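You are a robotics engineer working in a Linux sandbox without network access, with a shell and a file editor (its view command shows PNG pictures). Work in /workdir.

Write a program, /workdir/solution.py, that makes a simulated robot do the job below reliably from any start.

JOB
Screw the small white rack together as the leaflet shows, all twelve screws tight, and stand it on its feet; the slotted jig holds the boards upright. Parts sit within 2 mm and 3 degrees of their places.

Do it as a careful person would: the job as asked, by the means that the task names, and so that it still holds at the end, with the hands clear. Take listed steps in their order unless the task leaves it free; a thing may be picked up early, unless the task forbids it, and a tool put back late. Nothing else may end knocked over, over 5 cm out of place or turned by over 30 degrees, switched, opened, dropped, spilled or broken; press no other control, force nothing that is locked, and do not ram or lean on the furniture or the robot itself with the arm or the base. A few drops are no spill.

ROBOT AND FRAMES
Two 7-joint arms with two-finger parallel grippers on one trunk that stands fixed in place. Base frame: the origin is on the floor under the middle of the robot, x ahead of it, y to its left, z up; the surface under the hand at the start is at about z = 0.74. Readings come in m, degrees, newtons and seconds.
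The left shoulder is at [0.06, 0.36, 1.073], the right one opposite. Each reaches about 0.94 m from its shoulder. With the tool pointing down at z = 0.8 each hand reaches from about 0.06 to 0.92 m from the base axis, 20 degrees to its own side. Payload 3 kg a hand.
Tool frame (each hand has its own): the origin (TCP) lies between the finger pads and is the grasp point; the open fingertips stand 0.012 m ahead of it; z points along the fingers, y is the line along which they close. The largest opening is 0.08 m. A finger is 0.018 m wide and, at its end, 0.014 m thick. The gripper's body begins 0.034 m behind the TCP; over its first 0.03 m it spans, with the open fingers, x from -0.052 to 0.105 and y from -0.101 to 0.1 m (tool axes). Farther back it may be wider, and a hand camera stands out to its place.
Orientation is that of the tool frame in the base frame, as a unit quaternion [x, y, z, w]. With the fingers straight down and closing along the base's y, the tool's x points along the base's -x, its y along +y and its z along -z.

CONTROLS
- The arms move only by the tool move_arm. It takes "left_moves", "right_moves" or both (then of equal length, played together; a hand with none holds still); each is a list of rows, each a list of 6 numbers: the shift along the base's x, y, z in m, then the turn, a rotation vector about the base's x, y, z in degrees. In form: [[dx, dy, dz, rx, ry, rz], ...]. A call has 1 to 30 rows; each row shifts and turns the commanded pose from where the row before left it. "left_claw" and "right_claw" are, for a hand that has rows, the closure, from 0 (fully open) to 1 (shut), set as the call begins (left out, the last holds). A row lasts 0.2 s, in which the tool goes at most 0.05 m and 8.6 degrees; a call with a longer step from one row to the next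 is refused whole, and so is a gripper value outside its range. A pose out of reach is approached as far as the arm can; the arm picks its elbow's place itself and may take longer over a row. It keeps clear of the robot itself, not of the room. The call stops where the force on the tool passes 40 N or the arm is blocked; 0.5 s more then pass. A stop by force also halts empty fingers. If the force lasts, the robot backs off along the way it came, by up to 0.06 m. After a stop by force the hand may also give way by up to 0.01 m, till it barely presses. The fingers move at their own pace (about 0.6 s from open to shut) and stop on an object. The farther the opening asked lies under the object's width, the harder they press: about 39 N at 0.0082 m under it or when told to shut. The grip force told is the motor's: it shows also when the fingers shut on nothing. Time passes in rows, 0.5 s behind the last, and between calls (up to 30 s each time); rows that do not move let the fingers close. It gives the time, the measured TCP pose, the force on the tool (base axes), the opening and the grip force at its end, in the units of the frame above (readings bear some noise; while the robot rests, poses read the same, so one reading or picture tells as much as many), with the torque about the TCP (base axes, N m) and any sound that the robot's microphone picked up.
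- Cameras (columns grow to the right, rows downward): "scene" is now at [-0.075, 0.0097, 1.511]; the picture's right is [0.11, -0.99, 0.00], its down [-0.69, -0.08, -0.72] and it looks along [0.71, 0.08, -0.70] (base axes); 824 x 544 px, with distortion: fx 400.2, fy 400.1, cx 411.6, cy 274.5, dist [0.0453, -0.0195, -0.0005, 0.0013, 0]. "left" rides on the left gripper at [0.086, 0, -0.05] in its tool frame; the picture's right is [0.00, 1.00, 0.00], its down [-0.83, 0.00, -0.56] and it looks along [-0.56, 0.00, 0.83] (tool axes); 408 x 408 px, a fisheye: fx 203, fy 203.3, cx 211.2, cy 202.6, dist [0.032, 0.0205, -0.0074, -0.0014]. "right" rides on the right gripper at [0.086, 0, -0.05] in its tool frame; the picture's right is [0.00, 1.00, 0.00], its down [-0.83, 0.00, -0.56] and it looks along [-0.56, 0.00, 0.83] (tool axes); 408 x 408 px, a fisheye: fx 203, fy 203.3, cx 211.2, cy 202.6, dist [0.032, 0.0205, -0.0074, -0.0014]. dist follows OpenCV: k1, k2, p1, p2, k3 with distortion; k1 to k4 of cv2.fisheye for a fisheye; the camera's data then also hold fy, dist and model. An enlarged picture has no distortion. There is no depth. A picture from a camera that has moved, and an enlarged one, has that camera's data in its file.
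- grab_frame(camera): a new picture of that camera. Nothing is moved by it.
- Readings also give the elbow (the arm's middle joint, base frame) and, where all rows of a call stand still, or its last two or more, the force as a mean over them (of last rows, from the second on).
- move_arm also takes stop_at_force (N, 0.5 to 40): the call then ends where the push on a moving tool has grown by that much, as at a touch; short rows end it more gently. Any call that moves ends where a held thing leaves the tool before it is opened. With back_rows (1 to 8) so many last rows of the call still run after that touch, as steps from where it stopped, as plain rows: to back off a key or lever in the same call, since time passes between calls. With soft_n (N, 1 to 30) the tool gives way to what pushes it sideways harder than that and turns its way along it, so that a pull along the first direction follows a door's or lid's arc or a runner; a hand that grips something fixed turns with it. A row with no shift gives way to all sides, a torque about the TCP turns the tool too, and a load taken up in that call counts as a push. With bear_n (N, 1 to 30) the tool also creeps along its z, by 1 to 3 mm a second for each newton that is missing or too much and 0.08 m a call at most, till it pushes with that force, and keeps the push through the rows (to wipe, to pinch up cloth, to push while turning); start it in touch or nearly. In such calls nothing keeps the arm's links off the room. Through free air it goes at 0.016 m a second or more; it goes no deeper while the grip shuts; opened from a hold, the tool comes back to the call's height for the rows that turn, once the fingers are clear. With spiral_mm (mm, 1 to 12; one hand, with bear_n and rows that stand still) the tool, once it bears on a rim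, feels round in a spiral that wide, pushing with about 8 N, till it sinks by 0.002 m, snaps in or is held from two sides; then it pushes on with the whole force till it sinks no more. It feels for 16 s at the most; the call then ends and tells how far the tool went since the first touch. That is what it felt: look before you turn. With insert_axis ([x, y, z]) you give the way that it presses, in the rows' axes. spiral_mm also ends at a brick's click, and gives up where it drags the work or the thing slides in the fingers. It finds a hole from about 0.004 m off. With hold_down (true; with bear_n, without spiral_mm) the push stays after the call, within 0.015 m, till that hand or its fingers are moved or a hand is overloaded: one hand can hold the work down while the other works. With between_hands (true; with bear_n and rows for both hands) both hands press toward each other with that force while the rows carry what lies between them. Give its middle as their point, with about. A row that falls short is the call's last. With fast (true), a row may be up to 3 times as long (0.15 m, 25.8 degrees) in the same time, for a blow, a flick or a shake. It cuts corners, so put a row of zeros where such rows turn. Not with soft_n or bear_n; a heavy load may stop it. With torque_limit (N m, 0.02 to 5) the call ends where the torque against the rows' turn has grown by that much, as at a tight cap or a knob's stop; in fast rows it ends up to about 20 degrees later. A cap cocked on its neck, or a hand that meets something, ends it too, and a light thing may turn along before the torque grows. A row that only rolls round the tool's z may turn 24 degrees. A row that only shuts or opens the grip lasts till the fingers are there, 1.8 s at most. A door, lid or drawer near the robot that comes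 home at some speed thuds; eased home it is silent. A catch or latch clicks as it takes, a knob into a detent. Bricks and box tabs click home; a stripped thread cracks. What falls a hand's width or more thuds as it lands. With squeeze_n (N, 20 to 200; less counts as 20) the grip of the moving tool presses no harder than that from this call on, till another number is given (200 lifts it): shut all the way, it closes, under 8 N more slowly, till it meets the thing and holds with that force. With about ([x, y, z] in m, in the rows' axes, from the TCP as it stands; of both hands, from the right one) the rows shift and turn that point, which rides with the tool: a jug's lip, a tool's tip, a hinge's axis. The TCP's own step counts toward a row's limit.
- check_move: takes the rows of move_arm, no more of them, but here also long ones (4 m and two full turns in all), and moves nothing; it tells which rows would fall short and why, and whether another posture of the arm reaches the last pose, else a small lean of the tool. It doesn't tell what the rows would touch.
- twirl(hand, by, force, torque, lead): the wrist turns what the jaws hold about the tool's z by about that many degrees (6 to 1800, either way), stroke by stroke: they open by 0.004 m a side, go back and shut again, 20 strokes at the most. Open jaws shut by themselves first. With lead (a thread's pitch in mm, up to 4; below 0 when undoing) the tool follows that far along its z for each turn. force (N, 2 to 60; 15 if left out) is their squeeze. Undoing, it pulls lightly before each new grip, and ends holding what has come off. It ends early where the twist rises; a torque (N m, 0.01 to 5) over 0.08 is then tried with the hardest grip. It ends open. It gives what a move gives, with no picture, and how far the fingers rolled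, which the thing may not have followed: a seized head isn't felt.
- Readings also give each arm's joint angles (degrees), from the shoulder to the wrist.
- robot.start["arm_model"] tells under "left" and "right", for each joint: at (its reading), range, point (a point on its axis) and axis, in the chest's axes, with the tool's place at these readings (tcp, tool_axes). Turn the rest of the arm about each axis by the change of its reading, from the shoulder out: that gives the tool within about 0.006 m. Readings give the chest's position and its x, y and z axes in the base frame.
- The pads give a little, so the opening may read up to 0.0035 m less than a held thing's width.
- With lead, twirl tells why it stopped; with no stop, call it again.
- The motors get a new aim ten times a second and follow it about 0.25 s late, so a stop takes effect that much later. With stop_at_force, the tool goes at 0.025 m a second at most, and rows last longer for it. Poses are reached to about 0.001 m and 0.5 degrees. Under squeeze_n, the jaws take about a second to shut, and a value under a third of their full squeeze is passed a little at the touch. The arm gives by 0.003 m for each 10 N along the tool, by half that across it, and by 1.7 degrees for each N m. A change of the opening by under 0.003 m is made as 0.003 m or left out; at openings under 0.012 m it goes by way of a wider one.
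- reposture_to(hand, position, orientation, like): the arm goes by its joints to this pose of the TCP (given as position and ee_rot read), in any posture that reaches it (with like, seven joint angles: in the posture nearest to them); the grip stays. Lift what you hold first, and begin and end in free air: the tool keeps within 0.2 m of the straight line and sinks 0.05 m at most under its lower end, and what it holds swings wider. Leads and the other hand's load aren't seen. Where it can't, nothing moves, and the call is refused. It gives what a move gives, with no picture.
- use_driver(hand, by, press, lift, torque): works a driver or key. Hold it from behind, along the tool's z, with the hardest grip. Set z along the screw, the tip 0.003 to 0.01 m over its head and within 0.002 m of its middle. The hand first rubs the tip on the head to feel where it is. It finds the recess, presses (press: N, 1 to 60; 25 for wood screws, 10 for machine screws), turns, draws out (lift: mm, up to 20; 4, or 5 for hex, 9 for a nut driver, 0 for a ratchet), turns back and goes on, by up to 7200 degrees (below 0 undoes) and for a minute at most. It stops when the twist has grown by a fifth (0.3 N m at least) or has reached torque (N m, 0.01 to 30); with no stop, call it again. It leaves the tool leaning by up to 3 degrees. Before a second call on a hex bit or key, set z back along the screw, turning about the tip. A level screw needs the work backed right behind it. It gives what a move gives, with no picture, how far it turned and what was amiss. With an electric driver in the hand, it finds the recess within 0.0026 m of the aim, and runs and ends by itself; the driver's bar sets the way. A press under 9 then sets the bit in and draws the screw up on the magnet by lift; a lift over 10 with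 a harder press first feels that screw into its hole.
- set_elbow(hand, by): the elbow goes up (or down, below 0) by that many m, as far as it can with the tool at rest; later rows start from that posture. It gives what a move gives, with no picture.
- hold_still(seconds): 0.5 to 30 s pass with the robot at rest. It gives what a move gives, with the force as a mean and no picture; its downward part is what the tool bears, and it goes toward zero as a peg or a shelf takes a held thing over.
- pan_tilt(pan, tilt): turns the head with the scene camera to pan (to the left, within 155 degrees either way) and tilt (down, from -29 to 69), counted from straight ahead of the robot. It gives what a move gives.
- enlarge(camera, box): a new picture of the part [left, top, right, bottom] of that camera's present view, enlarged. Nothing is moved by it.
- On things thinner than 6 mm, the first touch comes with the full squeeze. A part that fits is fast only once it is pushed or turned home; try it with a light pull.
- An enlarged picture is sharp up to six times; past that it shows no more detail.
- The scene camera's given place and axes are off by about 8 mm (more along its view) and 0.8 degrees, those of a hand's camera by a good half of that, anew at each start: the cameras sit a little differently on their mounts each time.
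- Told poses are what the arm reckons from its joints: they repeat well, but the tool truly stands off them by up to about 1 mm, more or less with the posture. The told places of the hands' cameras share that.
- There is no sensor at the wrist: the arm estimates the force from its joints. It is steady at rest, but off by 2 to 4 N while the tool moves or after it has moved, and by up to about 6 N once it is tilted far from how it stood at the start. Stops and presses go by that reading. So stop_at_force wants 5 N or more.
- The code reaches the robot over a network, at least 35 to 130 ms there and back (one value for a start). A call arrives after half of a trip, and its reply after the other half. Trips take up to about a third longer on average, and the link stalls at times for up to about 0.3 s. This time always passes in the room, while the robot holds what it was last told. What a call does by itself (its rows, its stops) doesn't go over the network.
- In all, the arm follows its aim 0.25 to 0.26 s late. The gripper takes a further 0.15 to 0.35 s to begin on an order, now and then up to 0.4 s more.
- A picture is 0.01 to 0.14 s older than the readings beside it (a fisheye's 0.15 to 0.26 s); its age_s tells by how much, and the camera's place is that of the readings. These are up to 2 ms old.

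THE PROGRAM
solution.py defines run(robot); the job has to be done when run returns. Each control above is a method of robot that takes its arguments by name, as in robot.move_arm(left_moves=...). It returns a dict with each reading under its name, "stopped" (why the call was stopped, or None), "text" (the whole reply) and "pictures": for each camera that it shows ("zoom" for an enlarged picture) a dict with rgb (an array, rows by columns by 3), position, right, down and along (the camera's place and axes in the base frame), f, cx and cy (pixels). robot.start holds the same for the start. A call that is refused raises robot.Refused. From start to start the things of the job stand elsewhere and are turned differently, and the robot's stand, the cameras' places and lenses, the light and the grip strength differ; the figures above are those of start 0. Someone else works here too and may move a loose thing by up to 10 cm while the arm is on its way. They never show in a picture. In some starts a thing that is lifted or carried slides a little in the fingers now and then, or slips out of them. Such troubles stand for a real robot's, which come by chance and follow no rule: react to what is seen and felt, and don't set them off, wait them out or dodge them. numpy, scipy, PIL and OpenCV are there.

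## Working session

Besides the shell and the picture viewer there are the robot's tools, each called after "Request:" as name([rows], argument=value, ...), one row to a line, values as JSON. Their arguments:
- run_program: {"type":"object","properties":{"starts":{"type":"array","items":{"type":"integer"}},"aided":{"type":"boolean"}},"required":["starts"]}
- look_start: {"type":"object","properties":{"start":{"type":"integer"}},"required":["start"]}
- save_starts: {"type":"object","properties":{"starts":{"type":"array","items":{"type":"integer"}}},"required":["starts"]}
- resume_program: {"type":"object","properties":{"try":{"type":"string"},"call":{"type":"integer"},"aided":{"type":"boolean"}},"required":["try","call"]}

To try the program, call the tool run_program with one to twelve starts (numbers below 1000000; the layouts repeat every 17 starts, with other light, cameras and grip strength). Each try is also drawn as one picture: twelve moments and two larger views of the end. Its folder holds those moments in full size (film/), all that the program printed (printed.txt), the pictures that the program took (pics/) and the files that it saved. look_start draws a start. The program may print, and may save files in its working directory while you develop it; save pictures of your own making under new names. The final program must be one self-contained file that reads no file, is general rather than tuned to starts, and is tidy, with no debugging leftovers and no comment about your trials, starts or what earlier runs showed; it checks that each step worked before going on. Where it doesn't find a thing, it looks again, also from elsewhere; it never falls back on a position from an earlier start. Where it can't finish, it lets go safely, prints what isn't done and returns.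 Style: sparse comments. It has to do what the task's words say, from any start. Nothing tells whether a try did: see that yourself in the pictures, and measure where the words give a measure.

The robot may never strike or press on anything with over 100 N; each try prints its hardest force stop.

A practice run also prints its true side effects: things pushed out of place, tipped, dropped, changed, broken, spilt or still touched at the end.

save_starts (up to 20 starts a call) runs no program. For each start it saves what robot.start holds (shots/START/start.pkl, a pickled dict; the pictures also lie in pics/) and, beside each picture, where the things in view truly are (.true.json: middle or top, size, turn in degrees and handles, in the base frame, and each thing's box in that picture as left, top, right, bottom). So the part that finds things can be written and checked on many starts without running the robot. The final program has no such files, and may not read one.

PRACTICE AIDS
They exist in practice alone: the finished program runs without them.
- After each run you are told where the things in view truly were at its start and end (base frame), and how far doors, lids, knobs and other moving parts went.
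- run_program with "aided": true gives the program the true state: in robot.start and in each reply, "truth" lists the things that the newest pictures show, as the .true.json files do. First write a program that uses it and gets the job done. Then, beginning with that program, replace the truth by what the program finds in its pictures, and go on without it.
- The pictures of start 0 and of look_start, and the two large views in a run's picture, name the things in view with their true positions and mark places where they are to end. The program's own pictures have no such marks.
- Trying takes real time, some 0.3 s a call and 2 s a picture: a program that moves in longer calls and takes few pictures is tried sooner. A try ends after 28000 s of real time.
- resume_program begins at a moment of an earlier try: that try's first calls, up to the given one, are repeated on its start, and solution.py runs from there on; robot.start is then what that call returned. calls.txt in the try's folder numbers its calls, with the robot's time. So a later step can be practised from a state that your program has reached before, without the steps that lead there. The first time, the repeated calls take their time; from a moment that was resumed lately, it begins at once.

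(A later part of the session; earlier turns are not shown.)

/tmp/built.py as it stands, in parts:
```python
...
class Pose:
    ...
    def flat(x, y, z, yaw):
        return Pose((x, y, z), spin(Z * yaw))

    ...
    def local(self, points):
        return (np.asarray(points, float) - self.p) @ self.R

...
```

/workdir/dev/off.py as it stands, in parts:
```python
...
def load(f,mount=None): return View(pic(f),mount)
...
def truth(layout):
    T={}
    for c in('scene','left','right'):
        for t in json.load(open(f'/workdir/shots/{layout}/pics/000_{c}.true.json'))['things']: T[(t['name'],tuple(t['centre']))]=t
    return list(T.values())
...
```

```bash
cd /workdir; sed -n 170,275p src/i_screws.py; cat src/k_rack.py
```

```text
    def spot(self, screw, half):
        """Measure a screw from where the hand is, searching so far around."""
        arm, pose, upright = self.right, screw.pose, stands(screw.pose)
        view = arm.look(screw.corners(half * np.array([1, 1, 0.7])))
        cover = self.others(screw).grown([0.001, 0.001, -0.0005]) + arm.hand(view.tool)
        floor = np.r_[pose.p[:2], self.floor_at(pose(TIP / 3))]
        guesses = [(pose, 0.7)] + [(self.rest(other), 0) for other, _ in lying_screws([view], floor, half, cover) if not upright]
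        fits = [fit_screw([view], guess, cover, freedom(guess, (X, Y), [] if upright else [Z]), unseen=unseen)
                for guess, unseen in guesses]
        fits = [fit for fit in fits if all(overlap(fit[0], other.pose) < 0.5 for other in self.screws if other is not screw)]
        found, score = max(fits, key=lambda fit: fit[1] - 5 * fit[0].apart(pose)[0], default=(pose, 0))
        self.note('spot', round(score, 2), (found.p - pose.p) * 1e3, round(heading(-found.R[:, 2]) - heading(-pose.R[:, 2])))
        if score < 0.5:
            raise Trouble('the screw is not where it was')
        screw.pose = found

    def pinch(self, screw, pose, opening):
        """Take the screw and lift it."""
        arm, before, upright = self.right, screw.pose, stands(screw.pose)
        self.counted = False
        self.failures.append(pose)
        self.note('pinch', (pose.local(before([[0, 0, 0], TIP])) * 1e3).round().tolist(), round(heading(-pose.R[:, 0])))
        up = Z if upright else -pose.R[:, 2]
        self.travel(arm, pose + up * HOVER, width=opening, margin=0.003, rest=2)
        self.spot(screw, 0.012)
        fitted = screw.pose
        if max(np.linalg.norm(fitted(end) - before(end)) for end in (HEAD, TIP / 2)) > 0.004:
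            self.settled()
            raise Trouble('the screw has rolled')
        pose = pose + (fitted.p - before.p) * [1, 1, 0]
        arm.move(pose + up * 0.006, step=0.005, rest=2, stop_at_force=12)
        arm.settle(pose + up * 0.006, Z * FINGERTIP, 1)
        arm.move(arm.aim - up * (0.006 if upright else 0.011), step=0.003, feel=True, stop_at_force=6)
        self.note('down', (arm.told.p - pose.p) * 1e3)
        self.pinching()
        tool = arm.told
        arm.back_off(up * (HOVER + 0.012 * upright), step=0.012)
        self.note('width', arm.width)
        if arm.width < SHUT:
            raise Trouble('the fingers missed the screw')
        depths = np.linspace(0, SCREW_LENGTH, 31)
        spine = tool.local(fitted(-Z * depths[:, None]))
        if arm.width > 0.012:
            k, way = 15, heading(-fitted.R[:, 2])
        else:
            k = 0 if arm.width > 0.0045 else abs(spine[:, 0]).argmin()
            way = heading(tool.R[:, 0] * np.sign(spine[-1, 0] - spine[0, 0]))
        held = tool(spine[k] * [1, 0, 1])
        screw.pose = Pose.flat(*held, heading(-tool.R[:, 0])) if upright else lying(held - level(way) * depths[k], way)
        arm.hold(screw, tool)

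    def settled(self):
        """The last pinch has done no harm, and all screws are accounted for."""
        self.failures.pop()
        self.counted = True

    def pinching(self):
        """Shut the fingers, and tell whether something is between them."""
        self.right.move(width=0, squeeze_n=20, feel=True)
        return self.right.width > SHUT

    def let_go_of_screw(self, width):
        self.right.release(width)
        self.right.back_off(Z * 0.03, step=0.012)
        if self.pinching():
            raise Trouble('the screw clings to a finger')

    def free_lane(self, R):
        """A place on the block for the pinched screw and the tool's pose; R is the attitude that points it ahead."""
        arm, holder, boxes = self.right, self.holder.pose, self.obstacles()
        head, width = arm.grip.p if arm.held else Z * FINGERTIP, arm.width + 0.009
        others = sum((screw.solid for screw in self.screws if screw is not arm.held), Boxes())
        for turn, lane in itertools.product((0, 180), LANES):
            place = lying(holder(lane) + Z * HEAD_RADIUS, holder.yaw + turn)
            turned = spin(Z * (holder.yaw + turn)) @ R
            pose = Pose.holding(head, place.p, turned).at_height(self.table + BLOCK + reach_down(turned))
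            if (SCREW.solid.at(place).gap(others) > 0.008 and fingers(width).at(pose).gap(others) > 0.001
                    and self.room(arm, [pose + Z * z for z in (0.01, 0.03)], boxes, width) > 0.002):
                return self.rest(place), pose
        raise Trouble('there is no room for the screw on the holder')

    def empty_fingers(self):
        """Drop what the fingers hold on the block; a screw that clings to a pad is wiped off on it."""
        arm = self.right
        for tilt, lowest in ((-25, 0.016), (-30, -0.004), (25, -0.004)):
            if not self.pinching():
                return
            pose = self.free_lane(attitude(0, tilt))[1]
            self.travel(arm, pose + Z * 0.04, margin=0.005)
            arm.move(pose + Z * 0.016, step=0.012)
            arm.release(min(arm.width + 0.009, OPEN))
            arm.move(pose + Z * lowest, step=0.003, feel=True, stop_at_force=10)
            arm.back_off(Z * 0.03, step=0.012)

    def put_aside(self, screw):
        """Lay the pinched screw where it can be pinched directly."""
        arm = self.right
        place, pose = self.free_lane(lying(0 * X, 0).R @ arm.grip.R.T)
        self.travel(arm, pose + Z * 0.025, margin=0.005)
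        arm.move(pose + Z * 0.005, step=0.012)
        arm.move(pose - Z * 0.004, step=0.003, feel=True, stop_at_force=6)
        self.let_go_of_screw(arm.width + 0.009)
        screw.pose = place
        self.spot(screw, 0.03)
        self.note('laid')


# ---------------------------------------------------------------- turning the rack

RACK_GRIP = Pose((0.026 - BOARD_WIDTH / 2, 0, -0.124), attitude(0, 90, 180))
UNDERSIDE = Pose((0, 0, -THICK - BOARD_LENGTH), spin(X * 180))
FOOT = 0.135


class Builder(Driller):
    """Turns the rack over and stands it up."""

    rack = None

    def take_rack(self, frames):
        """Grip the middle board by its near edge. The rack has the axes of its upper frame."""
        arm, top = self.left, self.frame
        if self.rack in self.things:
            arm.move(width=0.04)
            arm.back_off(-X * 0.1, step=0.015)
            top.pose = self.rack.pose
            self.things = [thing for thing in self.things if thing is not self.rack] + [self.shelves, *frames]
        self.park(self.right)
        self.sight(arm, top, FROM_ABOVE, FLAT, OPEN)
        self.shelves.pose = top.pose - Z * THICK
        if not self.jig_free:
            self.jig.pose = Pose.flat(*top.pose.p[:2], self.jig.pose.p[2], top.pose.yaw - 90)
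        boards = SHELVES.solid.at(Pose(-Z * THICK))
        solid = boards + top.shape.solid
        if len(frames) > 1:
            frames[0].pose = top.pose @ UNDERSIDE @ Pose(Z * THICK)
            solid += frames[0].solid.at(top.pose.inverse())
        self.rack = rack = Thing(Shape('rack', solid, edges=boards.edges()), top.pose)

        def grip():
            return facing(rack.pose @ Pose(R=spin(Z * 90)), 0) @ RACK_GRIP

        self.travel(arm, grip() - X * 0.1, rest=2)
        view = arm.look(rack.pose(boards.corners()))
        cover = self.others(self.shelves, *frames) + arm.hand(view.tool)
        seen, share, count = refine(rack.shape, [view], rack.pose, cover=cover)
        self.note('rack', share, count, (seen.p - rack.pose.p) * 1e3, seen.yaw - rack.pose.yaw)
        if share < 0.3 or seen.apart(rack.pose)[0] > 0.006:
            raise Trouble('the rack is not where it was')
        arm.move(grip() - X * 0.045, width=0.05)
        arm.move(grip(), step=0.005, stop_at_force=12)
        arm.take(rack, THICK)
        self.things = [thing for thing in self.things if thing not in (self.shelves, *frames)] + [rack]

    def return_jig(self):
        """Push the jig home by the rack that stands in it, and lift the rack out."""
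        arm, jig, home = self.left, self.jig, self.jig_home
        if not self.jig_free:
            in_hand = jig.pose.inverse() @ arm.aim
            for short in (0.005, 0.015, 0.025, 0.035):
                goal = Pose(home.p - X * short, jig.pose.R)
                way = arm.aim.toward(goal @ in_hand, 0.02, 8)
                if self.room(arm, way + [way[-1] + Z * 0.05], Boxes(), start=arm.joints) > 0:
                    break
            try:
                arm.move(way[-1], step=0.008)
            finally:
                jig.pose = arm.told @ in_hand.inverse()
            self.note('pushed', jig.pose.p - home.p, arm.force)
            arm.move(arm.aim - X * 0.001, arm.aim + Z * (SLOT_DEPTH + 0.02), step=0.005)
            self.note('lifted', arm.force, arm.reading('wrist_torque'))
            self.jig_free = True

    def turn_rack(self, goal, way):
        """Roll the held rack about the fingers, the given way round, set it down at the goal and let go."""
        arm, rack = self.left, self.rack
        tool = arm.carrying(goal)
        above = tool.at_height(self.table + 0.205)
        left = wrap(spin_of(tool.R @ arm.aim.R.T)[0] - 100 * way) + 100 * way
        arm.move(arm.aim + Z * 0.02, step=0.008)
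        arm.move(above.turned(spin(-X * left)), step=0.015)
        self.note('above', arm.force, arm.reading('wrist_torque'))
        arm.move(above.turned(spin(-X * left / 2)), above, turn=5)
        self.note('turned', arm.force, arm.reading('wrist_torque'), arm.joints)
        arm.move(tool + Z * 0.012, step=0.012)
        self.note('down', arm.move(tool - Z * 0.002, step=0.002, feel=True, stop_at_force=16), (arm.told.p - tool.p) * 1e3, arm.force)
        if arm.told.p[2] > tool.p[2] + 0.008:
            arm.back_off(Z * 0.02, step=0.008)
            raise Trouble('the rack does not come down on the table')
        arm.release(0.04)
        arm.back_off(-X * 0.1, step=0.015)
        rack.pose = goal

    def flip_rack(self):
        """Lay the rack on its first frame, with the boards' free ends up."""
        first, arm = self.frames[0], self.left
        if not arm.held:
            self.take_rack([first])
        rack = self.rack
        self.return_jig()
        x, y, _ = self.work_place.p
        self.turn_rack(Pose((x - 0.005, y + 0.02, self.table), spin(X * 180) @ spin(Z * 90)), 1)
        first.pose, self.shelves.pose = rack.pose, rack.pose @ UNDERSIDE
        self.things = [thing for thing in self.things if thing is not rack] + [first, self.shelves]

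    def stand_rack(self):
        if not self.left.held:
            self.take_rack(self.frames)
        x, y, _ = self.work_place.p
        self.turn_rack(Pose((x + 0.005, y + 0.1, self.table + FOOT), spin(-X * 90) @ spin(-Z * 90)), -1)

    def check_rack(self):
        rack = self.rack
        self.clear_view()
        shape = Shape('rack', rack.shape.solid, edges=rack.shape.solid.edges())
        pose, share, count = refine(shape, [self.scene(rack.corners())], rack.pose, reaches=(0.01, 0.005, 0.003))
        self.note('standing', share, count, (pose.p - rack.pose.p) * 1e3)
        if share < 0.4:
            raise Trouble('the rack is not seen on its feet')

    def let_go(self, arm):
        """Put down what the hand holds and take it away."""
        if arm.held is self.driver:
            with contextlib.suppress(Trouble):
                self.return_driver()
        if arm.held:
            arm.move(arm.aim - Z * (arm.held.corners(0.005)[:, 2].max() - self.table), step=0.005, feel=True, stop_at_force=12)
            arm.release(min(arm.width + 0.02, OPEN))
            arm.back_off(-arm.aim.R[:, 2] * 0.06, step=0.015)
        self.park(arm)

    def steps(self):
        """The job's steps, each with the number of tries that it gets."""
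        return [('find the parts', self.calibrate_cameras, 2),
                ('find the parts', self.take_stock, 3),
                ('clear the work place', self.clear_work_place, 4),
                ('clear the work place', self.gather_screws, 10),
                ('fetch the jig', self.fetch_jig, 4),
                ('lay out the screws', self.gather_screws, 12),
                ('stand the boards in the jig', self.stand_boards, 1),
                ('lay the first frame on them', lambda: self.lay_frame(self.frames[0]), 4),
                ('screw it down', self.screw_frame, 1),
                ('turn the rack over and put the jig back', self.flip_rack, 4),
                ('lay the second frame on the boards', lambda: self.lay_frame(self.frames[1]), 4),
                ('screw that down', self.screw_frame, 1),
                ('stand the rack on its feet', self.stand_rack, 4),
                ('see that it stands', self.check_rack, 2)]


def run(robot):
    builder = Builder(robot)
    steps = builder.steps()
    for number, (_, step, tries) in enumerate(steps):
        try:
            builder.persist(step, tries=tries)
        except Exception as trouble:
            for arm in (builder.right, builder.left):
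                    builder.let_go(arm)
            print(f'Stopped: {trouble}. Not done:', '; '.join(dict.fromkeys(name for name, *_ in steps[number:])))
            return
    print('The rack is screwed together and stands on its feet.')
```

```bash
cd /workdir; cat src/f_bench.py src/g_stock.py src/c_view.py
```

```text
# ---------------------------------------------------------------- the bench

def viewpoint(target, yaw, tilt, ahead, distance):
    """The tool pose whose camera has the target `ahead` degrees before the tool's axis."""
    return Pose.holding(CAMERA.p + spin(-Y * ahead) @ Z * distance, target, attitude(yaw, tilt))


class Bench:
    """The robot, what is known of the things, and moves that keep clear of them."""

    def __init__(self, robot):
        self.robot, self.state = robot, robot.start
        self.lens = dict(robot.start['pictures'])
        self.left, self.right = Arm(self, 'left'), Arm(self, 'right')
        self.scene_fix = Pose()
        self.table, self.table_front = 0.74, 0.4
        self.things = []

    def call(self, name, **arguments):
        try:
            reply = getattr(self.robot, name)(**arguments)
        except self.robot.Refused as refusal:
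            raise Trouble(f'{name} was refused: {refusal}') from None
        if 'left_position' in reply:
            self.state = reply
        return reply

    def enlarge(self, camera, pixels, pad):
        size = np.array(self.lens[camera]['rgb'].shape[1::-1], float)
        low, high = np.clip(pixels.min(0) - pad, 0, size), np.clip(pixels.max(0) + pad, 0, size)
        half = size / 2 * np.clip(((high - low) / size).max(), 1 / 6, 1)
        middle = np.clip((low + high) / 2, half, size - half)
        box = [int(round(v)) for v in (*(middle - half), *(middle + half))]
        return self.call('enlarge', camera=camera, box=box)['pictures']['zoom']

    def scene(self, points):
        lens = self.lens['scene']
        local = (np.reshape(points, (-1, 3)) - lens['position']) @ np.c_[lens['right'], lens['down'], lens['along']]
        view = View(self.enlarge('scene', np.array([lens['cx'], lens['cy']]) + lens['f'] * local[:, :2] / local[:, 2:], 8))
        view.pose = view.pose @ self.scene_fix
        return view

    def overview(self):
        return [self.scene([(x, y, self.table + 0.04) for x in (0.5, 1.0) for y in span])
                for span in ((-0.1, 0.68), (-0.6, 0.18))]

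    def obstacles(self, without=()):
        boxes = Boxes([(self.table_front - 0.01, 1.5), (-0.9, 0.9), (self.table - 0.04, self.table)])
        for thing in self.things:
            if thing not in (*without, self.left.held, self.right.held):
                boxes += thing.solid
        return boxes

    def other(self, arm):
        return self.left if arm is self.right else self.right

    def room(self, arm, poses, boxes, width=None, start=None, spare=0.0, sway=0.0):
        """The least gap along the poses, from the joints `start` or in easy postures; -1 where the arm can't follow.

        Each pose's gap counts less its `spare`, and that of the arm's links less `sway`."""
        least, last = 1.0, start
        for pose, less in zip(poses, np.broadcast_to(spare, len(poses))):
            joints = arm.links.easy(pose) if start is None else arm.links.nearest(pose, last)
            if joints is None or last is not None and abs(joints - last).max() > 45:
                return -1.0
            last = joints
            least = min(least, (arm.hand(pose, width) + arm.links.boxes(joints).grown(sway)).gap(boxes) - less)
            if least < -0.005:
                break
        return least

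    def route(self, arm, start, goal, width=None, margin=0.01, without=()):
        """Poses that lead up, across and down to the goal, as low as is clear; or None."""
        boxes = self.obstacles(without) + self.other(arm).body()
        ends = [arm.links.easy(pose, 0) for pose in (start, goal)]
        if ends[1] is None:
            return None
        halfway = arm.links.frames((ends[0] + ends[1]) / 2)[-1] if ends[0] is not None else None
        for roomy, back, z in itertools.product((0.022, margin), (0, 0.08, 0.16),
                                                [0, *np.arange(self.table + 0.04, 1.25, 0.025)]):
            up, down = (pose.at_height(max(z, pose.p[2])) for pose in (start, goal))
            if z and z < min(start.p[2], goal.p[2]):
                continue
            way = [up, down]
            if back or halfway is not None and abs(ends[0] - ends[1])[6] > 100:
                R = halfway.R if halfway is not None else goal.R
                way.insert(1, Pose((up.p + down.p) / 2 - X * back, R))
            across = [up] + [pose for a, b in zip(way, way[1:]) for pose in a.toward(b, 0.02, 8)]
            # The arm cuts corners and sways, so the way keeps farther off things than its ends have to.
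            far = np.array([min(np.dot(pose.apart(end), [1, 0.001]) for end in (start, goal)) for pose in across])
            if self.room(arm, across, boxes, width, spare=np.clip(margin + 0.3 * far, margin, max(roomy, margin))) >= 0:
                return [pose for pose, before in zip(way + [goal], [start] + way) if max(pose.apart(before)) > 1e-4]
        return None

    def swing(self, arm, goal, margin=0.02):
        """Go by the joints, from and to as low above the ends as is clear, for a change of posture."""
        boxes = self.obstacles() + self.other(arm).body()
        for rise, drop in sorted(itertools.product(np.arange(0, 0.25, 0.04), repeat=2), key=sum):
            up, down = arm.aim + Z * rise, goal + Z * drop
            first, last = arm.links.nearest(up, arm.joints), arm.links.easy(down)
            if last is None:
                last = next(iter(arm.links.roomy(down)), None)
            if first is None or last is None:
                continue
            if all((arm.hand(arm.links.frames(joints)[-1]) + arm.links.boxes(joints)).gap(boxes) > margin
                   for joints in np.linspace(first, last, 25)):
                if rise:
                    arm.move(up)
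                arm.reposture(down, last)
                return
        raise Trouble(f'no clear way for the {arm.side} hand')

    def travel(self, arm, goal, width=None, margin=0.01, without=(), **options):
        arm.raise_elbow()
        way = None if arm.flipped else self.route(arm, arm.aim, goal, max(arm.width, width or 0), margin, without)
        if way is None:
            self.swing(arm, goal)
        arm.move(*way or [goal], width=width, **options)
        if arm.told.apart(goal)[0] > 0.002:
            arm.aim = arm.told
            arm.move(goal, **options)

    def park(self, arm):
        place = Pose((0.42, 0.52 if arm is self.left else -0.44, 1.06), attitude())
        if arm.aim.apart(place)[0] > 0.01:
            self.travel(arm, place)

    def take_stance(self, arm, target, stance, width=None):
        """Bring the camera to a stance (yaw, tilt, ahead, distance, sideways) toward the target, if it can get there."""
        yaw, tilt, ahead, distance, sideways = stance
        bearing = heading(target - arm.links.shoulder) / 2
        for more in (0, 8, 16):
            pose = viewpoint(target, bearing + yaw, tilt + more, ahead, distance) + level(bearing + 90) * sideways
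            if self.room(arm, [pose], self.obstacles() + self.other(arm).body(), OPEN) > 0.02:
                self.travel(arm, pose, width, 0.02, rest=2)
                return True
        return False

    def survey(self, arm, target, points, stances, width=None):
        views = [arm.look(points) for stance in stances if self.take_stance(arm, target, stance, width)]
        if not views:
            raise Trouble(f'the {arm.side} camera cannot get a view')
        return views

    def touch(self, arm, place, yaw):
        """The height at which the shut fingers meet a firm surface near the place."""
        for tilt in (0, 10, 20):
            R = attitude(yaw, tilt)
            above = Pose(place + Z * (0.012 + reach_down(R)), R)
            if arm.links.easy(above - Z * 0.02) is not None:
                break
        self.travel(arm, above + Z * 0.015, width=0)
        arm.move(above, step=0.008, rest=1)
        if not arm.move(above - Z * 0.024, step=0.003, feel=True, stop_at_force=6):
            raise Trouble('nothing was felt where the frame was seen')
        height = arm.exact().p[2] - reach_down(R)
        arm.move(above + Z * 0.03)
        return height

    def calibrate(self, arm, frame):
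        """Find the hand camera's true mount from the holes of a frame and a touch on it; gives the frame's pose."""
        shape = FRAMES[0]
        first = self.survey(arm, frame.p, frame.p + [(x, y, 0) for x in (-0.15, 0.15) for y in (-0.22, 0.22)],
                            [(0, 10, 15, 0.28, 0)])
        frame = locate(LADDER, first, frame.p, (0.11, 0.11), frame.yaw, 32)[0][0]
        views = self.survey(arm, frame.p, frame(HOLES * [1.15, 1.5, 1]), [
            (0, 10, 20, 0.22, 0), (50, 10, 28, 0.26, 0), (0, 15, 20, 0.24, -0.07), (-50, 10, 28, 0.26, 0),
            (0, 15, 20, 0.24, 0.07), (0, -5, 45, 0.32, 0), (0, 25, -5, 0.32, 0), (0, 38, 5, 0.22, 0)])
        seen = [(view, marks) for view in views if (marks := hole_marks(view, shape, frame, 0.018))]
        if len(seen) < 5:
            raise Trouble('too few views of the frame to calibrate on')
        units = np.array([1e-3] * 3 + [0.1] * 3)

        def errors(change, height):
            for view, _ in seen:
                view.pose = view.tool @ CAMERA.nudged(change[:6] * units)
            moved = frame.nudged(change[6:] * units)
            return np.r_[np.concatenate([misfit(view, marks, moved) for view, marks in seen]) * 1e3,
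                         change[:6] * 0.01, change[9:11] * 0.05, [(moved.p[2] - height) * 1e3] * 8 if height else []]

        fit = least_squares(errors, np.zeros(12), loss='soft_l1', f_scale=0.2, args=(None,))
        if np.percentile(abs(fit.fun), 85) > 0.9:
            raise Trouble('the views of the frame disagree')
        middle = frame.nudged(fit.x[6:] * units).p
        height = self.touch(arm, middle, 0)
        self.note('touch', (height - middle[2]) * 1e3)
        if abs(height - middle[2]) > 0.007:
            raise Trouble('the frame is not where it was')
        fit = least_squares(errors, fit.x, loss='soft_l1', f_scale=0.2, args=(height,))
        arm.mount = CAMERA.nudged(fit.x[:6] * units)
        return frame.nudged(fit.x[6:] * units)

    def calibrate_scene(self, frame):
        """Correct the scene camera's pose by a frame whose true pose is known."""
        view = self.scene(frame(HOLES * 1.6))
        marks = hole_marks(view, FRAMES[0], locate(LADDER, [view], frame.p, (0.04, 0.04), frame.yaw, 8, 1)[0][0], 0.01)
        if marks is None or len(marks[0]) < 8:
            return
        told, units = view.pose, np.array([0.008] * 3 + [0.8] * 3)

        def errors(change):
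            view.pose = told.nudged(change * units)
            return np.r_[misfit(view, marks, frame) / 3e-4, change]

        self.scene_fix = self.scene_fix.nudged(least_squares(errors, np.zeros(6), loss='soft_l1', f_scale=3).x * units)

    def persist(self, step, *arguments, tries=4):
        """Do a step, and after a trouble do it again from where things are."""
        for attempt in range(1, tries + 1):
            try:
                return step(*arguments)
            except Trouble as trouble:
                if attempt == tries:
                    raise Failure(trouble) from None
                self.note(f'{trouble}; trying again')

    def note(self, *words):
        print(f'{self.state["t"]:6.1f}', *words, flush=True)


# ---------------------------------------------------------------- taking stock

FROM_ABOVE, FROM_CLOSE, FROM_AFAR = (0, 15, 10, 0.26, 0), (0, 15, -3, 0.17, 0), (0, 20, 10, 0.38, 0)


def block(name, *spans, pose=Pose()):
    return Thing(Shape(name, Boxes(*spans)), pose)


def facing(pose, yaw):
    """Of a symmetric thing's two poses, the one that heads nearer to the yaw."""
    return pose if abs(wrap(pose.yaw - yaw)) <= 90 else pose.turned(spin(Z * 180))


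class Workshop(Bench):
    """Finds the things and keeps track of them."""

    def __init__(self, robot):
        super().__init__(robot)
        self.loose, self.tight, self.jig_home, self.jig_free = [], [], None, False

    def clear_view(self):
        for arm in sorted((self.left, self.right), key=lambda arm: abs(arm.told.p[1])):
            self.park(arm)
        return self.overview()

    def find(self, shape, views, height, turn=90, count=3):
        found = locate(shape, views, np.array([0.75, 0.05, self.table + height]), (0.25, 0.6), turn=turn, count=count)
        if found[0][1] < 0.25:
            raise Trouble(f'cannot find the {shape.name}')
        return [pose for pose, _ in found]

    def find_frames(self, views):
        first, *others = self.find(LADDER, views, 0.02, count=5)
        second = next((pose for pose in others if pose.apart(first)[0] > 0.13), None)
        if second is None:
            raise Trouble('cannot find both frames')
        return sorted((first, second), key=lambda pose: abs(pose.p[1]))

    def find_table_front(self, views, limit):
        """The first long edge of the table top that lies nearer than the limit."""
        points = grid(Pose((limit - 0.1, 0, self.table)), (0.1, 0.35), 0.002)
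        strength = cue_map('edge', views, points)[..., 0].mean(0)
        columns = np.nonzero(strength > 0.6 * strength.max())[0]
        return points[0, columns[-1], 0]

    def calibrate_arm(self, arm):
        top = self.table
        self.things = [block('unknown', [(0.55, 1.1), (-0.5, 0.65), (top, top + 0.11)],
                             [(0.78, 1.1), (-0.45, 0.3), (top, top + 0.23)])]
        views = self.clear_view()
        near, far = self.find_frames(views)
        holder = self.find(HOLDER, views, 0, turn=30)[0]
        self.things = [block('unknown', [(0.5, 1.1), (-0.6, 0.65), (top, top + 0.015)],
                             [(near.p[0] + 0.05, 1.1), (-0.6, 0.65), (top, top + 0.045)],
                             [(0.55, 1.1), (far.p[1] + 0.05, 0.7), (top, top + 0.11)],
                             [(holder.p[0] + 0.04, 1.1), (-0.7, holder.p[1] + 0.1), (top, top + 0.23)])]
        frame = self.calibrate(arm, near)
        self.park(arm)
        return frame

    def calibrate_cameras(self):
        self.call('pan_tilt', pan=0, tilt=45)
        self.lens['scene'] = self.call('grab_frame', camera='scene')['pictures']['scene']
        poses = [self.persist(self.calibrate_arm, arm, tries=6) for arm in (self.left, self.right)]
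        self.table = np.mean([pose.p[2] for pose in poses]) - THICK
        self.calibrate_scene(poses[1])

    def take_stock(self):
        views, top = self.clear_view(), self.table
        self.frames = [Thing(shape, pose.at_height(top + height))
                       for shape, pose, height in zip(FRAMES, self.find_frames(views), (THICK, CLEATS + THICK))]
        self.jig = Thing(JIG, self.find(JIG, views, JIG_HEIGHT)[0])
        self.holder = Thing(HOLDER, self.find(HOLDER, views, 0, turn=30)[0])
        self.driver = Thing(DRIVER, self.holder.pose @ Pose(DRIVER_HOLE))
        self.hand_driver = Thing(Shape('hand driver', HAND_DRIVER), self.holder.pose)
        boards = self.find(BOARDS, views, 0.008 + BOARD_WIDTH / 2)[0]
        self.boards = [Thing(BOARD, boards @ Pose(Y * y)) for y in (-0.05, 0, 0.05)]
        self.table_front = self.find_table_front(views, min(thing.corners(0)[:, 0].min()
                                                            for thing in (self.holder, self.jig)) - 0.02)
        insert = block('insert', [(-0.15, 0.15), (-0.24, 0.1), (-0.056, -0.047)], pose=boards)
        self.things = [*self.frames, self.jig, self.holder, self.driver, self.hand_driver, *self.boards, insert,
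                       self.backdrop(self.jig, 0.5, 0), self.backdrop(self.frames[1], 0.1, 0.3)]
        middle = (self.holder.corners(0)[:, 1].max() + insert.corners(0)[:, 1].min()) / 2
        self.work_place = Pose((self.table_front + 0.085, middle + 0.02, top + JIG_HEIGHT))

    def backdrop(self, thing, right, left):
        """The space behind a thing, where the leaflet leans."""
        x = max(thing.corners(0)[:, 0].max(), self.holder.corners(0)[:, 0].max()) + 0.035
        y = thing.corners(0)[:, 1]
        return block('backdrop', [(0, 0.3), (y.min() - right, y.max() + left), (0, 0.32)],
                     pose=Pose((x, 0, self.table), spin(Y * 20)))

    def others(self, *things):
        return self.obstacles(things)

    def measure(self, thing, pose, views, free, reach, holes=4, least=0.4):
        """How well the views bear out a thing near a pose (0: not at all), and the pose. Holes count before edges."""
        shape, cover, support = thing.shape, self.others(thing), 0
        for arm in (self.left, self.right):
            cover += arm.hand(arm.told, load=arm.held is not thing)
        if shape not in FRAMES or self.loose:
            fitted, share, count = refine(shape, views, pose, free, (reach, 0.003, 0.0015, 0.001), cover=cover)
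            self.note('edges', shape.name, count, round(share, 2), fitted.p.round(4), spin_of(fitted.R).round(2))
            if count >= 30 and share > least:
                support, pose = count, fitted
        if len(shape.holes) and not (shape in FRAMES and self.loose):
            rough = pose if support else refine(shape, views, pose, FLAT, (reach,), hole_marks)[0]
            fitted, share, count = refine(shape, views, rough, free, (0.003, 0.002), hole_marks)
            self.note('holes', shape.name, count, round(share, 2), fitted.p.round(4), spin_of(fitted.R).round(2))
            if count >= holes and share > 0.7:
                support, pose = support + 20 * count, fitted
        return support, pose

    def fit(self, thing, views, free=LEVEL, reach=0.006, holes=4):
        """Update a thing's pose from the views, if they bear it out."""
        support, thing.pose = self.measure(thing, thing.pose, views, free, reach, holes, 0.66 if thing.shape is JIG else 0.4)
        return support > 0

    def glance(self, arm, thing):
        """Close pictures of a thing from where the hand is."""
        if thing.shape in (*FRAMES, SHELVES):
            return [arm.look(thing.pose(rectangle((u - 0.014, u + 0.014), (-0.055, 0.055))[:, 0])) for u in (-PITCH, 0, PITCH)]
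        if thing.shape is JIG:
            return [arm.look(thing.pose(rectangle((-0.065, 0.065), (y - 0.04, y + 0.04))[:, 0])) for y in (-PITCH, 0, PITCH)]
        return [arm.look(thing.corners(0.015))]

    def check_grip(self, arm):
        """Measure how the held thing sits in the fingers."""
        thing = arm.held
        views = self.glance(arm, thing)
        thing.pose = views[0].tool @ arm.grip
        self.fit(thing, views, FREE)
        arm.grip = views[0].tool.inverse() @ thing.pose

    def places(self, arm, thing, width, moved):
        """Where a thing may be: where it was, then what the hand's camera and the head's turn up around there."""
        last = thing.pose
        if not moved:
            yield last
        for by_hand in (True, False):
            thing.pose = last
            if by_hand and not self.take_stance(arm, last.p, FROM_AFAR, width):
                continue
            views = [arm.look(thing.corners(0.08))] if by_hand else self.clear_view()
            found = locate(LADDER if thing.shape in FRAMES else thing.shape, views, last.p, (0.13, 0.13), last.yaw, 40)
            measured = [self.measure(thing, facing(pose, last.yaw), views, FLAT, 0.01) for pose, _ in found]
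            yield from (pose for _, pose in sorted(measured, key=lambda pair: -pair[0])[:2 if by_hand else 3])
        thing.pose = last

    def sight(self, arm, thing, stance, free=LEVEL, width=None, moved=False):
        """Measure a thing with the hand's camera, searching for it if it has moved; gives the views."""
        for pose in self.places(arm, thing, width, moved):
            thing.pose = pose
            if self.take_stance(arm, pose.p, stance, width):
                views = self.glance(arm, thing)
                if self.fit(thing, views, free, holes=5):
                    return views
        raise Trouble(f'cannot find the {thing.shape.name} again')


# ---------------------------------------------------------------- pictures

class View:
    """An undistorted picture with its camera's pose."""

    def __init__(self, picture, mount=None):
        self.rgb = np.asarray(picture['rgb'])
        self.f, self.c = picture['f'], np.array([picture['cx'], picture['cy']])
        axes = np.c_[picture['right'], picture['down'], picture['along']]
        self.pose = Pose(picture['position'], Rotation.from_matrix(axes).as_matrix())
        self.tool = self.pose @ CAMERA.inverse()
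        if mount is not None:
            self.pose = self.tool @ mount
        self.log = np.log(self.rgb.astype(np.float32) + 12)

    def project(self, points):
        local = self.pose.local(points)
        return self.c + self.f * local[..., :2] / np.maximum(local[..., 2:], 1e-4)

    def rays(self, pixels):
        flat = (np.asarray(pixels, float) - self.c) / self.f
        return unit(np.concatenate([flat, np.ones_like(flat[..., :1])], -1) @ self.pose.R.T)

    def hit(self, pixels, point, normal=Z):
        """Where the pixels' rays meet a plane."""
        rays = self.rays(pixels)
        return self.pose.p + rays * (((point - self.pose.p) @ normal) / (rays @ normal))[..., None]

    def sees(self, points, border=2):
        pixels = self.project(points)
        return ((pixels > border) & (pixels < np.array(self.rgb.shape[1::-1]) - 1 - border)).all(-1)

    def scale(self, point):
        """Pixels to the metre at a point."""
        return self.f / self.pose.local(point)[..., 2]

    def sample(self, pixels, image=None):
        pixels = np.asarray(pixels, np.float32)
        return cv2.remap(self.log if image is None else image, pixels[..., 0], pixels[..., 1], cv2.INTER_LINEAR,
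                         borderMode=cv2.BORDER_REPLICATE)

    def plan(self, points):
        """The picture (log of RGB) at a grid of points, smoothed to suit the grid."""
        rows, columns = points.shape[:2]
        pitch = np.linalg.norm(points[0, 1] - points[0, 0]) * abs(self.scale(points[rows // 2, columns // 2]))
        image = cv2.GaussianBlur(self.log, (0, 0), min(0.4 * pitch, 5)) if pitch > 1.3 else None
        return self.sample(self.project(points), image)


def grid(pose, half, pitch):
    """Points on the pose's xy plane; rows run along its y, columns along its x."""
    nx, ny = (int(round(h / pitch)) for h in np.broadcast_to(half, 2))
    y, x = np.mgrid[-ny:ny + 1, -nx:nx + 1] * pitch
    return pose(np.dstack([x, y, np.zeros_like(x)]))
```

```bash
cd /workdir; ls -t /tmp/scan*.py; cat /tmp/scan5.py; cat src/d_shapes.py; cat dev/off.py; cat dev/fake.py /tmp/s1.py
```

```text
/tmp/scan6.py
/tmp/scan5.py
/tmp/scan4.py
/tmp/scan3.py
/tmp/scan2.py
/tmp/scan.py
import sys
sys.argv=sys.argv[:1]
exec(open('/tmp/scan.py').read())
def parts(views,pose,cover):
    total, count = np.zeros((2, 10))
    for view in views:
        if not view.sees(pose(TIP/2)): continue
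        eye = unit(pose.local(view.pose.p))
        side, slant = unit(np.cross(Z, eye) + 1e-9), max(np.sqrt(1 - eye[2] ** 2), 0.3)
        pairs = [(sign * side * inner - Z * depth, sign * side * outer - Z * depth) for sign in (-1, 1)
                 for depth, inner, outer in ((0.0007, 0.0027, 0.0055), (0.009, 0, 0.0034), (0.016, 0, 0.0034), (0.024, 0, 0.003))]
        pairs += [(-Z * 0.001, Z * (HEAD_RADIUS * abs(eye[2]) + 0.002) / slant), (TIP + Z * 0.004, TIP - Z * 0.003 / slant)]
        points = pose(np.array(pairs))
        seen = (view.sees(points) & ~cover.hide(view.pose.p, points[:, 0])[:, None]).all(1)
        tones = view.sample(view.project(points)).mean(2)
        total += np.clip((tones[:, 1] - tones[:, 0]) / 0.45, 0, 1) * seen
        count += seen
    return total/np.maximum(count,1),count
out=[]
import os
half_=int(os.environ['H'])
for run in sorted(glob.glob('/workdir/runs/050_*'))[half_::2]:
  S=list(scans(run))
  for n,a,_ in S[:1]+S[1::2][:5]:
    try: j,views,T=setup(run,a,n)
    except Exception as e: print(run,n,e); continue
    t0=time.process_time()
    holder=j.holder.pose; cover=j.others(*j.screws).grown([0.0012,0.0012,-0.001])
    areas=[(holder.p+Z*h,half) for h,half in ((0,(0.24,0.24)),(PLATE,(0.15,0.1)),(BLOCK,(0.15,0.1)))]
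    G=[pose for area in areas for pose,_ in lying_screws(views,*area,cover)]; rows=[]; t1=time.process_time()
    for g in G:
        near=[v for v in views if v.sees(g(TIP/2))]; first=likeness(near,g,cover); row=[]
        if first<0.3: continue
        g2=j.rest(g)
        for f in (fit_screw(views,g2,cover,freedom(g2,(X,Y),[Z])),fit_screw(views,g,cover)):
            pose,score=f
            row.append(dict(score=score,head=holder.local(pose.p),tip=holder.local(pose(TIP)),d=np.linalg.norm(T-pose(TIP/2),axis=1).min() if len(T) else 1,
                ups=[end[2]-j.floor_at(end) for end in (pose.p,pose(TIP))],gap=SCREW.solid.at(pose).gap(j.holder.solid),parts=parts(views,pose,cover),tone=tone(views,pose,cover),first=first))
        rows.append(row)
    out.append((run[-2:],n,holder.local(T),rows)); print(run[-2:],n,len(G),len(rows),round(t1-t0,1),round(time.process_time()-t1,1),flush=True)
pickle.dump(out,open(f'/tmp/scans{half_}.pkl','wb'))


# ---------------------------------------------------------------- the things

THICK = 0.014
BOARD_LENGTH, BOARD_WIDTH = 0.17, 0.095
PITCH = 0.1
JIG_HEIGHT, SLOT_DEPTH, SLOT_RIM = 0.04, 0.032, 0.0176
CLEATS = 0.018
PLATE, BLOCK, STAND = 0.008, 0.028, 0.07
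DRIVER_HOLE = np.array([0.093, 0.045, PLATE])
HAND_DRIVER = Boxes([(0.088, 0.098), (-0.05, -0.04), (STAND, 0.1)], [(0.08, 0.107), (-0.058, -0.032), (0.095, 0.12)],
                    [(0.076, 0.112), (-0.063, -0.027), (0.115, 0.202)])
SCREW_LENGTH, HEAD_RADIUS, SHANK_RADIUS = 0.03, 0.00385, 0.00175
COUNTERSINK, PILOT = 0.0042, 0.0015
HOLES = np.array([(u, v, 0) for u in (-PITCH, 0, PITCH) for v in (-0.028, 0.028)])


def loop(corners, z=0.0, closed=True):
    """Edges on an upward face, in the form of Boxes.edges."""
    corners = [np.array([*c, z]) for c in corners]
    return np.array([[a, b, Z, Z] for a, b in zip(corners, corners[1:] + corners[:closed])])


def line(a, b):
    return loop([a, b], closed=False)


def rectangle(x, y, z=0.0):
    return loop([(x[0], y[0]), (x[1], y[0]), (x[1], y[1]), (x[0], y[1])], z)


class Shape:
    """solid: for clearance; outline and stripes (light or dark): to search by; edges and holes: to measure by."""

    def __init__(self, name, solid, outline=np.zeros((0, 4, 3)), edges=None, stripes=None, holes=(), radius=0.0):
        self.name, self.solid, self.outline, self.edges = name, solid, outline, edges
        self.holes, self.radius = np.reshape(holes, (-1, 3)), radius
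        self.cues = [('edge', outline[:, :2])] + [(kind, lines[:, :2]) for kind, lines in (stripes or {}).items()]
        if len(holes):
            self.cues.append(('spot', np.stack([self.holes, self.holes + X * 1e-3], 1)))


class Thing:
    def __init__(self, shape, pose):
        self.shape, self.pose = shape, pose

    @property
    def solid(self):
        return self.shape.solid.at(self.pose)

    def corners(self, margin=0.01):
        return self.solid.grown(margin).corners()


def frame_shape(name, hand):
    """Origin on the outer face over the middle rung, x toward the top; the round corner is at y of sign `hand`."""
    def rail(inset):
        side, top, radius = 0.0625 - inset, 0.175 - inset, 0.05 - inset
        arc = [(0.125 + radius * np.sin(a), hand * (0.0125 + radius * np.cos(a))) for a in np.linspace(0, np.pi / 2, 7)]
        return loop([(-0.132, hand * side), *arc, (top, -hand * side), (-0.132, -hand * side)], closed=False)

    rungs = [line((u + side, -0.0485), (u + side, 0.0485)) for u in (-PITCH, 0, PITCH) for side in (-0.008, 0.008)]
    outline = np.vstack([rail(0), rail(THICK), *rungs])
    depth = (-THICK, 0)
    solid = Boxes([(-0.135, 0.175), (0.0485, 0.0625), depth], [(-0.135, 0.175), (-0.0625, -0.0485), depth],
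                  [(0.135, 0.175), (-0.0625, 0.0625), depth],
                  *([(u - 0.008, u + 0.008), (-0.0485, 0.0485), depth] for u in (-PITCH, 0, PITCH)))
    return Shape(name, solid, outline, outline, {'light': rail(THICK / 2)}, HOLES, COUNTERSINK)


def board_shape(name, places):
    """Boards on their long edge, origin in the middle, x along them."""
    length, top = (-BOARD_LENGTH / 2, BOARD_LENGTH / 2), BOARD_WIDTH / 2
    across = [(y - THICK / 2, y + THICK / 2) for y in places]
    solid = Boxes(*([length, y, (-top, top)] for y in across))
    tops = np.vstack([loop([(length[0], y), (length[1], y)], top, False) for y in places])
    return Shape(name, solid, np.vstack([rectangle(length, y, top) for y in across]), solid.edges(), {'light': tops})


def shelves_shape():
    """The standing boards in the axes of a frame on them, origin in the middle of their upper ends."""
    across, wide = [(u - THICK / 2, u + THICK / 2) for u in (-PITCH, 0, PITCH)], (-BOARD_WIDTH / 2, BOARD_WIDTH / 2)
    edges = Boxes(*([u, wide, (-0.08, 0)] for u in across)).edges()
    shape = Shape('boards', Boxes(*([u, wide, (-BOARD_LENGTH, 0)] for u in across)),
                  np.vstack([rectangle(u, wide) for u in across]), edges[edges[:, :2, 2].max(1) > -0.01])
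    shape.holes, shape.radius = HOLES, PILOT
    return shape


def jig_shape():
    """Origin in the middle of the top, slots along x."""
    solid = Boxes([(-0.06, 0.06), (-0.135, 0.135), (-JIG_HEIGHT, 0)])
    slots = np.vstack([rectangle((-0.049, 0.049), (y - 0.0085, y + 0.0085)) for y in (-PITCH, 0, PITCH)])
    shade = np.vstack([line((-0.045, y), (0.045, y)) for y in (-PITCH, 0, PITCH)])
    outline = np.vstack([rectangle((-0.06, 0.06), (-0.135, 0.135)), slots])
    return Shape('jig', solid, outline, outline, {'dark': shade})


def holder_shape():
    """Origin on the table under the middle, x toward the drivers."""
    block, stand = [(-0.1375, -0.0025), (-0.09, 0.09)], [(0.061, 0.125), (-0.08, 0.08)]
    solid = Boxes([(-0.145, 0.145), (-0.09, 0.09), (0, PLATE)], [*block, (PLATE, BLOCK)], [*stand, (PLATE, STAND)])
    holes = [(-0.07 + 0.045 * i, 0.045 * j, BLOCK) for i in (-1, 0, 1) for j in (-1.5, -0.5, 0.5, 1.5)]
    around = np.array([-0.005, 0.005])
    return Shape('holder', solid, np.vstack([rectangle(*block, BLOCK), rectangle(*stand, STAND)]), solid.edges(),
                 {'orange': rectangle(DRIVER_HOLE[0] + around, DRIVER_HOLE[1] + around, 0.17)}, holes, 0.00225)


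def driver_shape():
    """The electric driver, origin at the tip of its bit, z toward the handle."""
    body = Boxes([(-0.021, 0.021), (-0.021, 0.021), (0.112, 0.22)])
    way_bar = Boxes([(-0.033, 0.022), (-0.008, 0.008), (0.094, 0.111)])
    solid = body + way_bar + Boxes([(-0.017, 0.017)] * 2 + [(0.084, 0.112)], [(-0.004, 0.004)] * 2 + [(0, 0.084)])
    return Shape('driver', solid, rectangle((-0.021, 0.021), (-0.021, 0.021), 0.22), body.edges(),
                 {'orange': rectangle((-0.012, 0.012), (-0.012, 0.012), 0.22)})


FRAMES = frame_shape('first frame', -1), frame_shape('second frame', 1)
BOARD, BOARDS = board_shape('board', [0]), board_shape('boards', [-0.05, 0, 0.05])
SHELVES, JIG, HOLDER, DRIVER = shelves_shape(), jig_shape(), holder_shape(), driver_shape()
SCREW = Shape('screw', Boxes([(-HEAD_RADIUS, HEAD_RADIUS)] * 2 + [(-0.003, 0)],
                             [(-SHANK_RADIUS, SHANK_RADIUS)] * 2 + [(-SCREW_LENGTH, -0.003)]))
LADDER = Shape('frame', Boxes(), FRAMES[0].outline[abs(FRAMES[0].outline[:, :2, 0]).max(1) < 0.135], None,
               {'light': np.vstack([line((-0.13, v), (0.13, v)) for v in (-0.0555, 0.0555)])}, HOLES)
import sys,glob,json,pickle,time,os
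src=''.join(open(f).read() for f in sorted(glob.glob('/workdir/src/[a-y]_*.py')))
open('/tmp/built.py','w').write(src); exec(compile(src,'/tmp/built.py','exec'))
np.set_printoptions(precision=4,suppress=True,linewidth=170)
def pic(f):
    z=json.load(open(f[:-4]+'.json')); z['rgb']=cv2.imread(f)[:,:,::-1].copy(); return z
def load(f,mount=None): return View(pic(f),mount)
def bgr(log,gain=1): return np.clip((np.exp(log)-12)*gain,0,255).astype(np.uint8)[:,:,::-1].copy()
def tile(ims,cols,out='/tmp/a.png',sc=1):
    ims=[cv2.cvtColor(i,cv2.COLOR_GRAY2BGR) if i.ndim==2 else i for i in ims]
    if sc!=1: ims=[cv2.resize(i,None,fx=sc,fy=sc,interpolation=cv2.INTER_AREA if sc<1 else cv2.INTER_CUBIC) for i in ims]
    H=max(i.shape[0] for i in ims); W=max(i.shape[1] for i in ims); M=np.zeros((-(-len(ims)//cols)*H,cols*W,3),np.uint8)
    for k,i in enumerate(ims): M[k//cols*H:k//cols*H+i.shape[0],k%cols*W:k%cols*W+i.shape[1]]=i
    cv2.imwrite(out,M)
def truth(layout):
    T={}
    for c in('scene','left','right'):
        for t in json.load(open(f'/workdir/shots/{layout}/pics/000_{c}.true.json'))['things']: T[(t['name'],tuple(t['centre']))]=t
    return list(T.values())
def draw(im,v,segs,col=(0,255,0)):
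    for s in segs:
        a,b=v.project(np.array(s[:2]))*8
        if max(abs(a).max(),abs(b).max())<1e6: cv2.line(im,tuple(int(x) for x in a),tuple(int(x) for x in b),col,1,cv2.LINE_AA,3)
    return im
exec(open('/workdir/dev/rec.py').read())
class _Dummy:
    start={}; Refused=Exception
def ck(f): return restore(_Dummy(),open(f,'rb').read())
def runviews(run,keep=lambda l:True):
    """[(log entry, View)] of a run folder"""
    L=pickle.load(open(f'{run}/log.pkl','rb')); fs=sorted(glob.glob(f'{run}/pics/*zoom.png'),key=lambda f:int(os.path.basename(f).split('_')[0]))
    fs=fs[-len(L):] if len(fs)>len(L) else fs; out=[]
    for l,f in zip(L,fs):
        if not keep(l): continue
        if l['cam']=='scene': v=load(f); v.pose=v.pose@Pose(**l['mount'])
        else: v=load(f,Pose(**l['mount']))
        l['file']=f; out.append((l,v))
    return out
exec(open('/workdir/dev/off.py').read())
Bench.note=lambda s,*a:print('   ',*[str(x)[:70] for x in a])
class Fake:
    """kinematic stand-in, for smoke tests only"""
    class Refused(Exception): pass
    def __init__(s,j):
        s.j=j; s.st=dict(j.state); s.pose={a.side:a.told for a in(j.left,j.right)}; s.next_width=[]; s.stop=None; s.n=0; s.log=[]
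        for a in(j.left,j.right): a.offset=np.zeros(3); s.put(a.side,s.pose[a.side])
        j.state=dict(s.st)
    def put(s,side,p,q=None):
        a=getattr(s.j,side); s.pose[side]=p
        s.st[side+'_position']=p.p.tolist(); s.st[side+'_ee_rot']=Rotation.from_matrix(p.R).as_quat().tolist()
        if q is None:
            old=np.array(s.st[side+'_joint angles']); q=a.links.easy(p,0) if abs(old[4])<85 else None
            if q is None: q=a.links.nearest(p,old)
        if q is None: print('UNREACHABLE',side,p.p)
        else: s.st[side+'_joint angles']=list(q)
    def reply(s,stopped=None): return dict(s.st,stopped=stopped)
    def move_arm(s,**k):
        side='left' if 'left_moves' in k else 'right'; p=s.pose[side]; stopped=None
        for r in k[side+'_moves']:
            assert np.linalg.norm(r[:3])<=0.05 and np.linalg.norm(r[3:])<=8.6,r
            n=Pose(p.p+r[:3],spin(r[3:])@p.R)
            if 'stop_at_force' in k and s.stop and s.stop(side,n): stopped='touch'; break
            p=n
        s.put(side,p); s.st['t']+=0.2*len(k[side+'_moves'])+0.5
        if side+'_claw' in k:
            w=(1-k[side+'_claw'])*0.08
            s.st[side+'_grip_width']=max(w,s.next_width.pop(0)) if w==0 and s.next_width else w
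        return s.reply(stopped)
    def set_elbow(s,**k): return s.reply()
    def reposture_to(s,hand,position,orientation,like):
        print('    reposture',np.round(like)); s.put(hand,Pose(position,Rotation.from_quat(orientation).as_matrix()),like); return s.reply()
    def enlarge(s,camera,box):
        c=s.pose[camera]@CAMERA if camera!='scene' else Pose((0,0,1.5),attitude(0,45,90))
        return dict(pictures=dict(zoom=dict(rgb=np.full((408,408,3),128,np.uint8),f=600,cx=204,cy=204,position=c.p,right=c.R[:,0],down=c.R[:,1],along=c.R[:,2])))
def fake(f):
    j=ck(f); j.robot=Fake(j); j.left.aim,j.right.aim=j.left.told,j.right.told
    for a in(j.left,j.right): a.__dict__.setdefault('taken',Pose())
    return j
_measure=Workshop.measure
def measure(self,thing,pose,views,free,reach,holes=4):
    _measure(self,thing,pose,views,free,reach,holes); return 100,pose
Workshop.measure=measure
exec(open('/workdir/dev/fake.py').read())
note=Bench.note; Bench.note=lambda s,*a: None if a[0] in('edges','holes','elbow') else note(s,*a)
print('jig'); j=fake('runs/049_start58/ck_4.pkl'); j.fetch_jig(); print(j.jig.pose.p,j.state['t'])
print('boards'); j=fake('runs/049_start54/ck_6.pkl'); j.robot.next_width=[0.012]*3; j.stand_boards(); print(j.state['t'])
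print('held board'); j=fake('runs/049_start54/ck_6.pkl'); j.robot.next_width=[0.012]*3
lead=Joiner.lead_in; cnt=[0]
def failing(self,slot,aside):
    cnt[0]+=1
    if cnt[0]>4: return lead(self,slot,aside)
    self.robot.stop=lambda side,p:p.p[2]<self.entering(slot,0,0).p[2]; r=lead(self,slot,aside); self.robot.stop=None; return r
Joiner.lead_in=failing; j.persist(j.insert_board,j.boards[0],-1); Joiner.lead_in=lead
print('fingers'); j=fake('runs/049_start54/ck_4.pkl'); j.robot.next_width=[0.006]*3; j.empty_fingers()
print('gauge'); j=fake('runs/049_start54/ck_8.pkl'); j.robot.next_width=[0.040]; j.loose=list(range(6)); j.park(j.left); j.take_driver()
find_bit=lambda view,pose: pose([0.003,0,0])
j.robot.stop=lambda side,p:p(j.right.grip.p)[2]<j.frame.pose.p[2]+0.001
j.gauge_bit(j.frame.pose(HOLES[0]*X)); j.robot.stop=None; j.return_driver()
print('rack'); j=fake('runs/049_start54/ck_9.pkl'); j.robot.next_width=[0.012]*3
refine0=refine; refine=lambda shape,views,pose,*a,**k:(pose,1.0,100)
j.take_rack([j.frames[0]]); j.left.held=None; j.flip_rack(); print([t.shape.name for t in j.things])
j=fake('runs/049_start54/ck_12.pkl'); j.robot.next_width=[0.012]*3; p=j.frames[0].pose
j.take_rack(j.frames); print(p.apart(j.frames[0].pose)); j.left.held=None; j.stand_rack(); j.check_rack(); print([t.shape.name for t in j.things])
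```

```bash
cd /workdir; cat > /tmp/q.py <<'E'
exec(open('/workdir/dev/off.py').read())
O=pickle.load(open('/tmp/scans0.pkl','rb'))+pickle.load(open('/tmp/scans1.pkl','rb'))
A=np.vstack([T for _,_,T,_ in O]); A=A[(abs(A[:,1])<0.5)]
print(np.percentile(A,[0,1,5,50,95,99,100],axis=0))
for lay in range(17):
    T=truth(lay); H=[t for t in T if 'holder' in t['name'] or 'block' in t['name']]
    S=np.array([t['centre'] for t in T if t['name']=='black screw'])
    if lay==0: print({t['name'] for t in T})
    h=H[0]; P=Pose.flat(*h['centre'][:2],0.74,0)
    L=P.local(S); print(lay,len(S),h['centre'],L.min(0).round(3),L.max(0).round(3))
E
python3 /tmp/q.py
```

```text
[[-0.174  -0.1218  0.0033]
 [-0.1738 -0.1192  0.0033]
 [-0.1439 -0.1177  0.0037]
 [-0.019  -0.0386  0.0117]
 [ 0.0552  0.1158  0.0312]
 [ 0.098   0.1207  0.0313]
 [ 0.1214  0.1475  0.0314]]
{'way bar (green end pushed in: it drives in; red: o', 'small shelf board', 'small ladder frame', 'electric cross screwdriver shaft', 'screw holder', 'electric cross screwdriver', 'slotted jig', 'shelf board insert', 'cross screwdriver'}Traceback (most recent call last):
  File "/tmp/q.py", line 10, in <module>
    L=P.local(S); print(lay,len(S),h['centre'],L.min(0).round(3),L.max(0).round(3))
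  File "/tmp/built.py", line 102, in local
    return (np.asarray(points, float) - self.p) @ self.R
            ~~~~~~~~~~~~~~~~~~~~~~~~~~^~~~~~~~
ValueError: operands could not be broadcast together with shapes (0,) (3,) 
```

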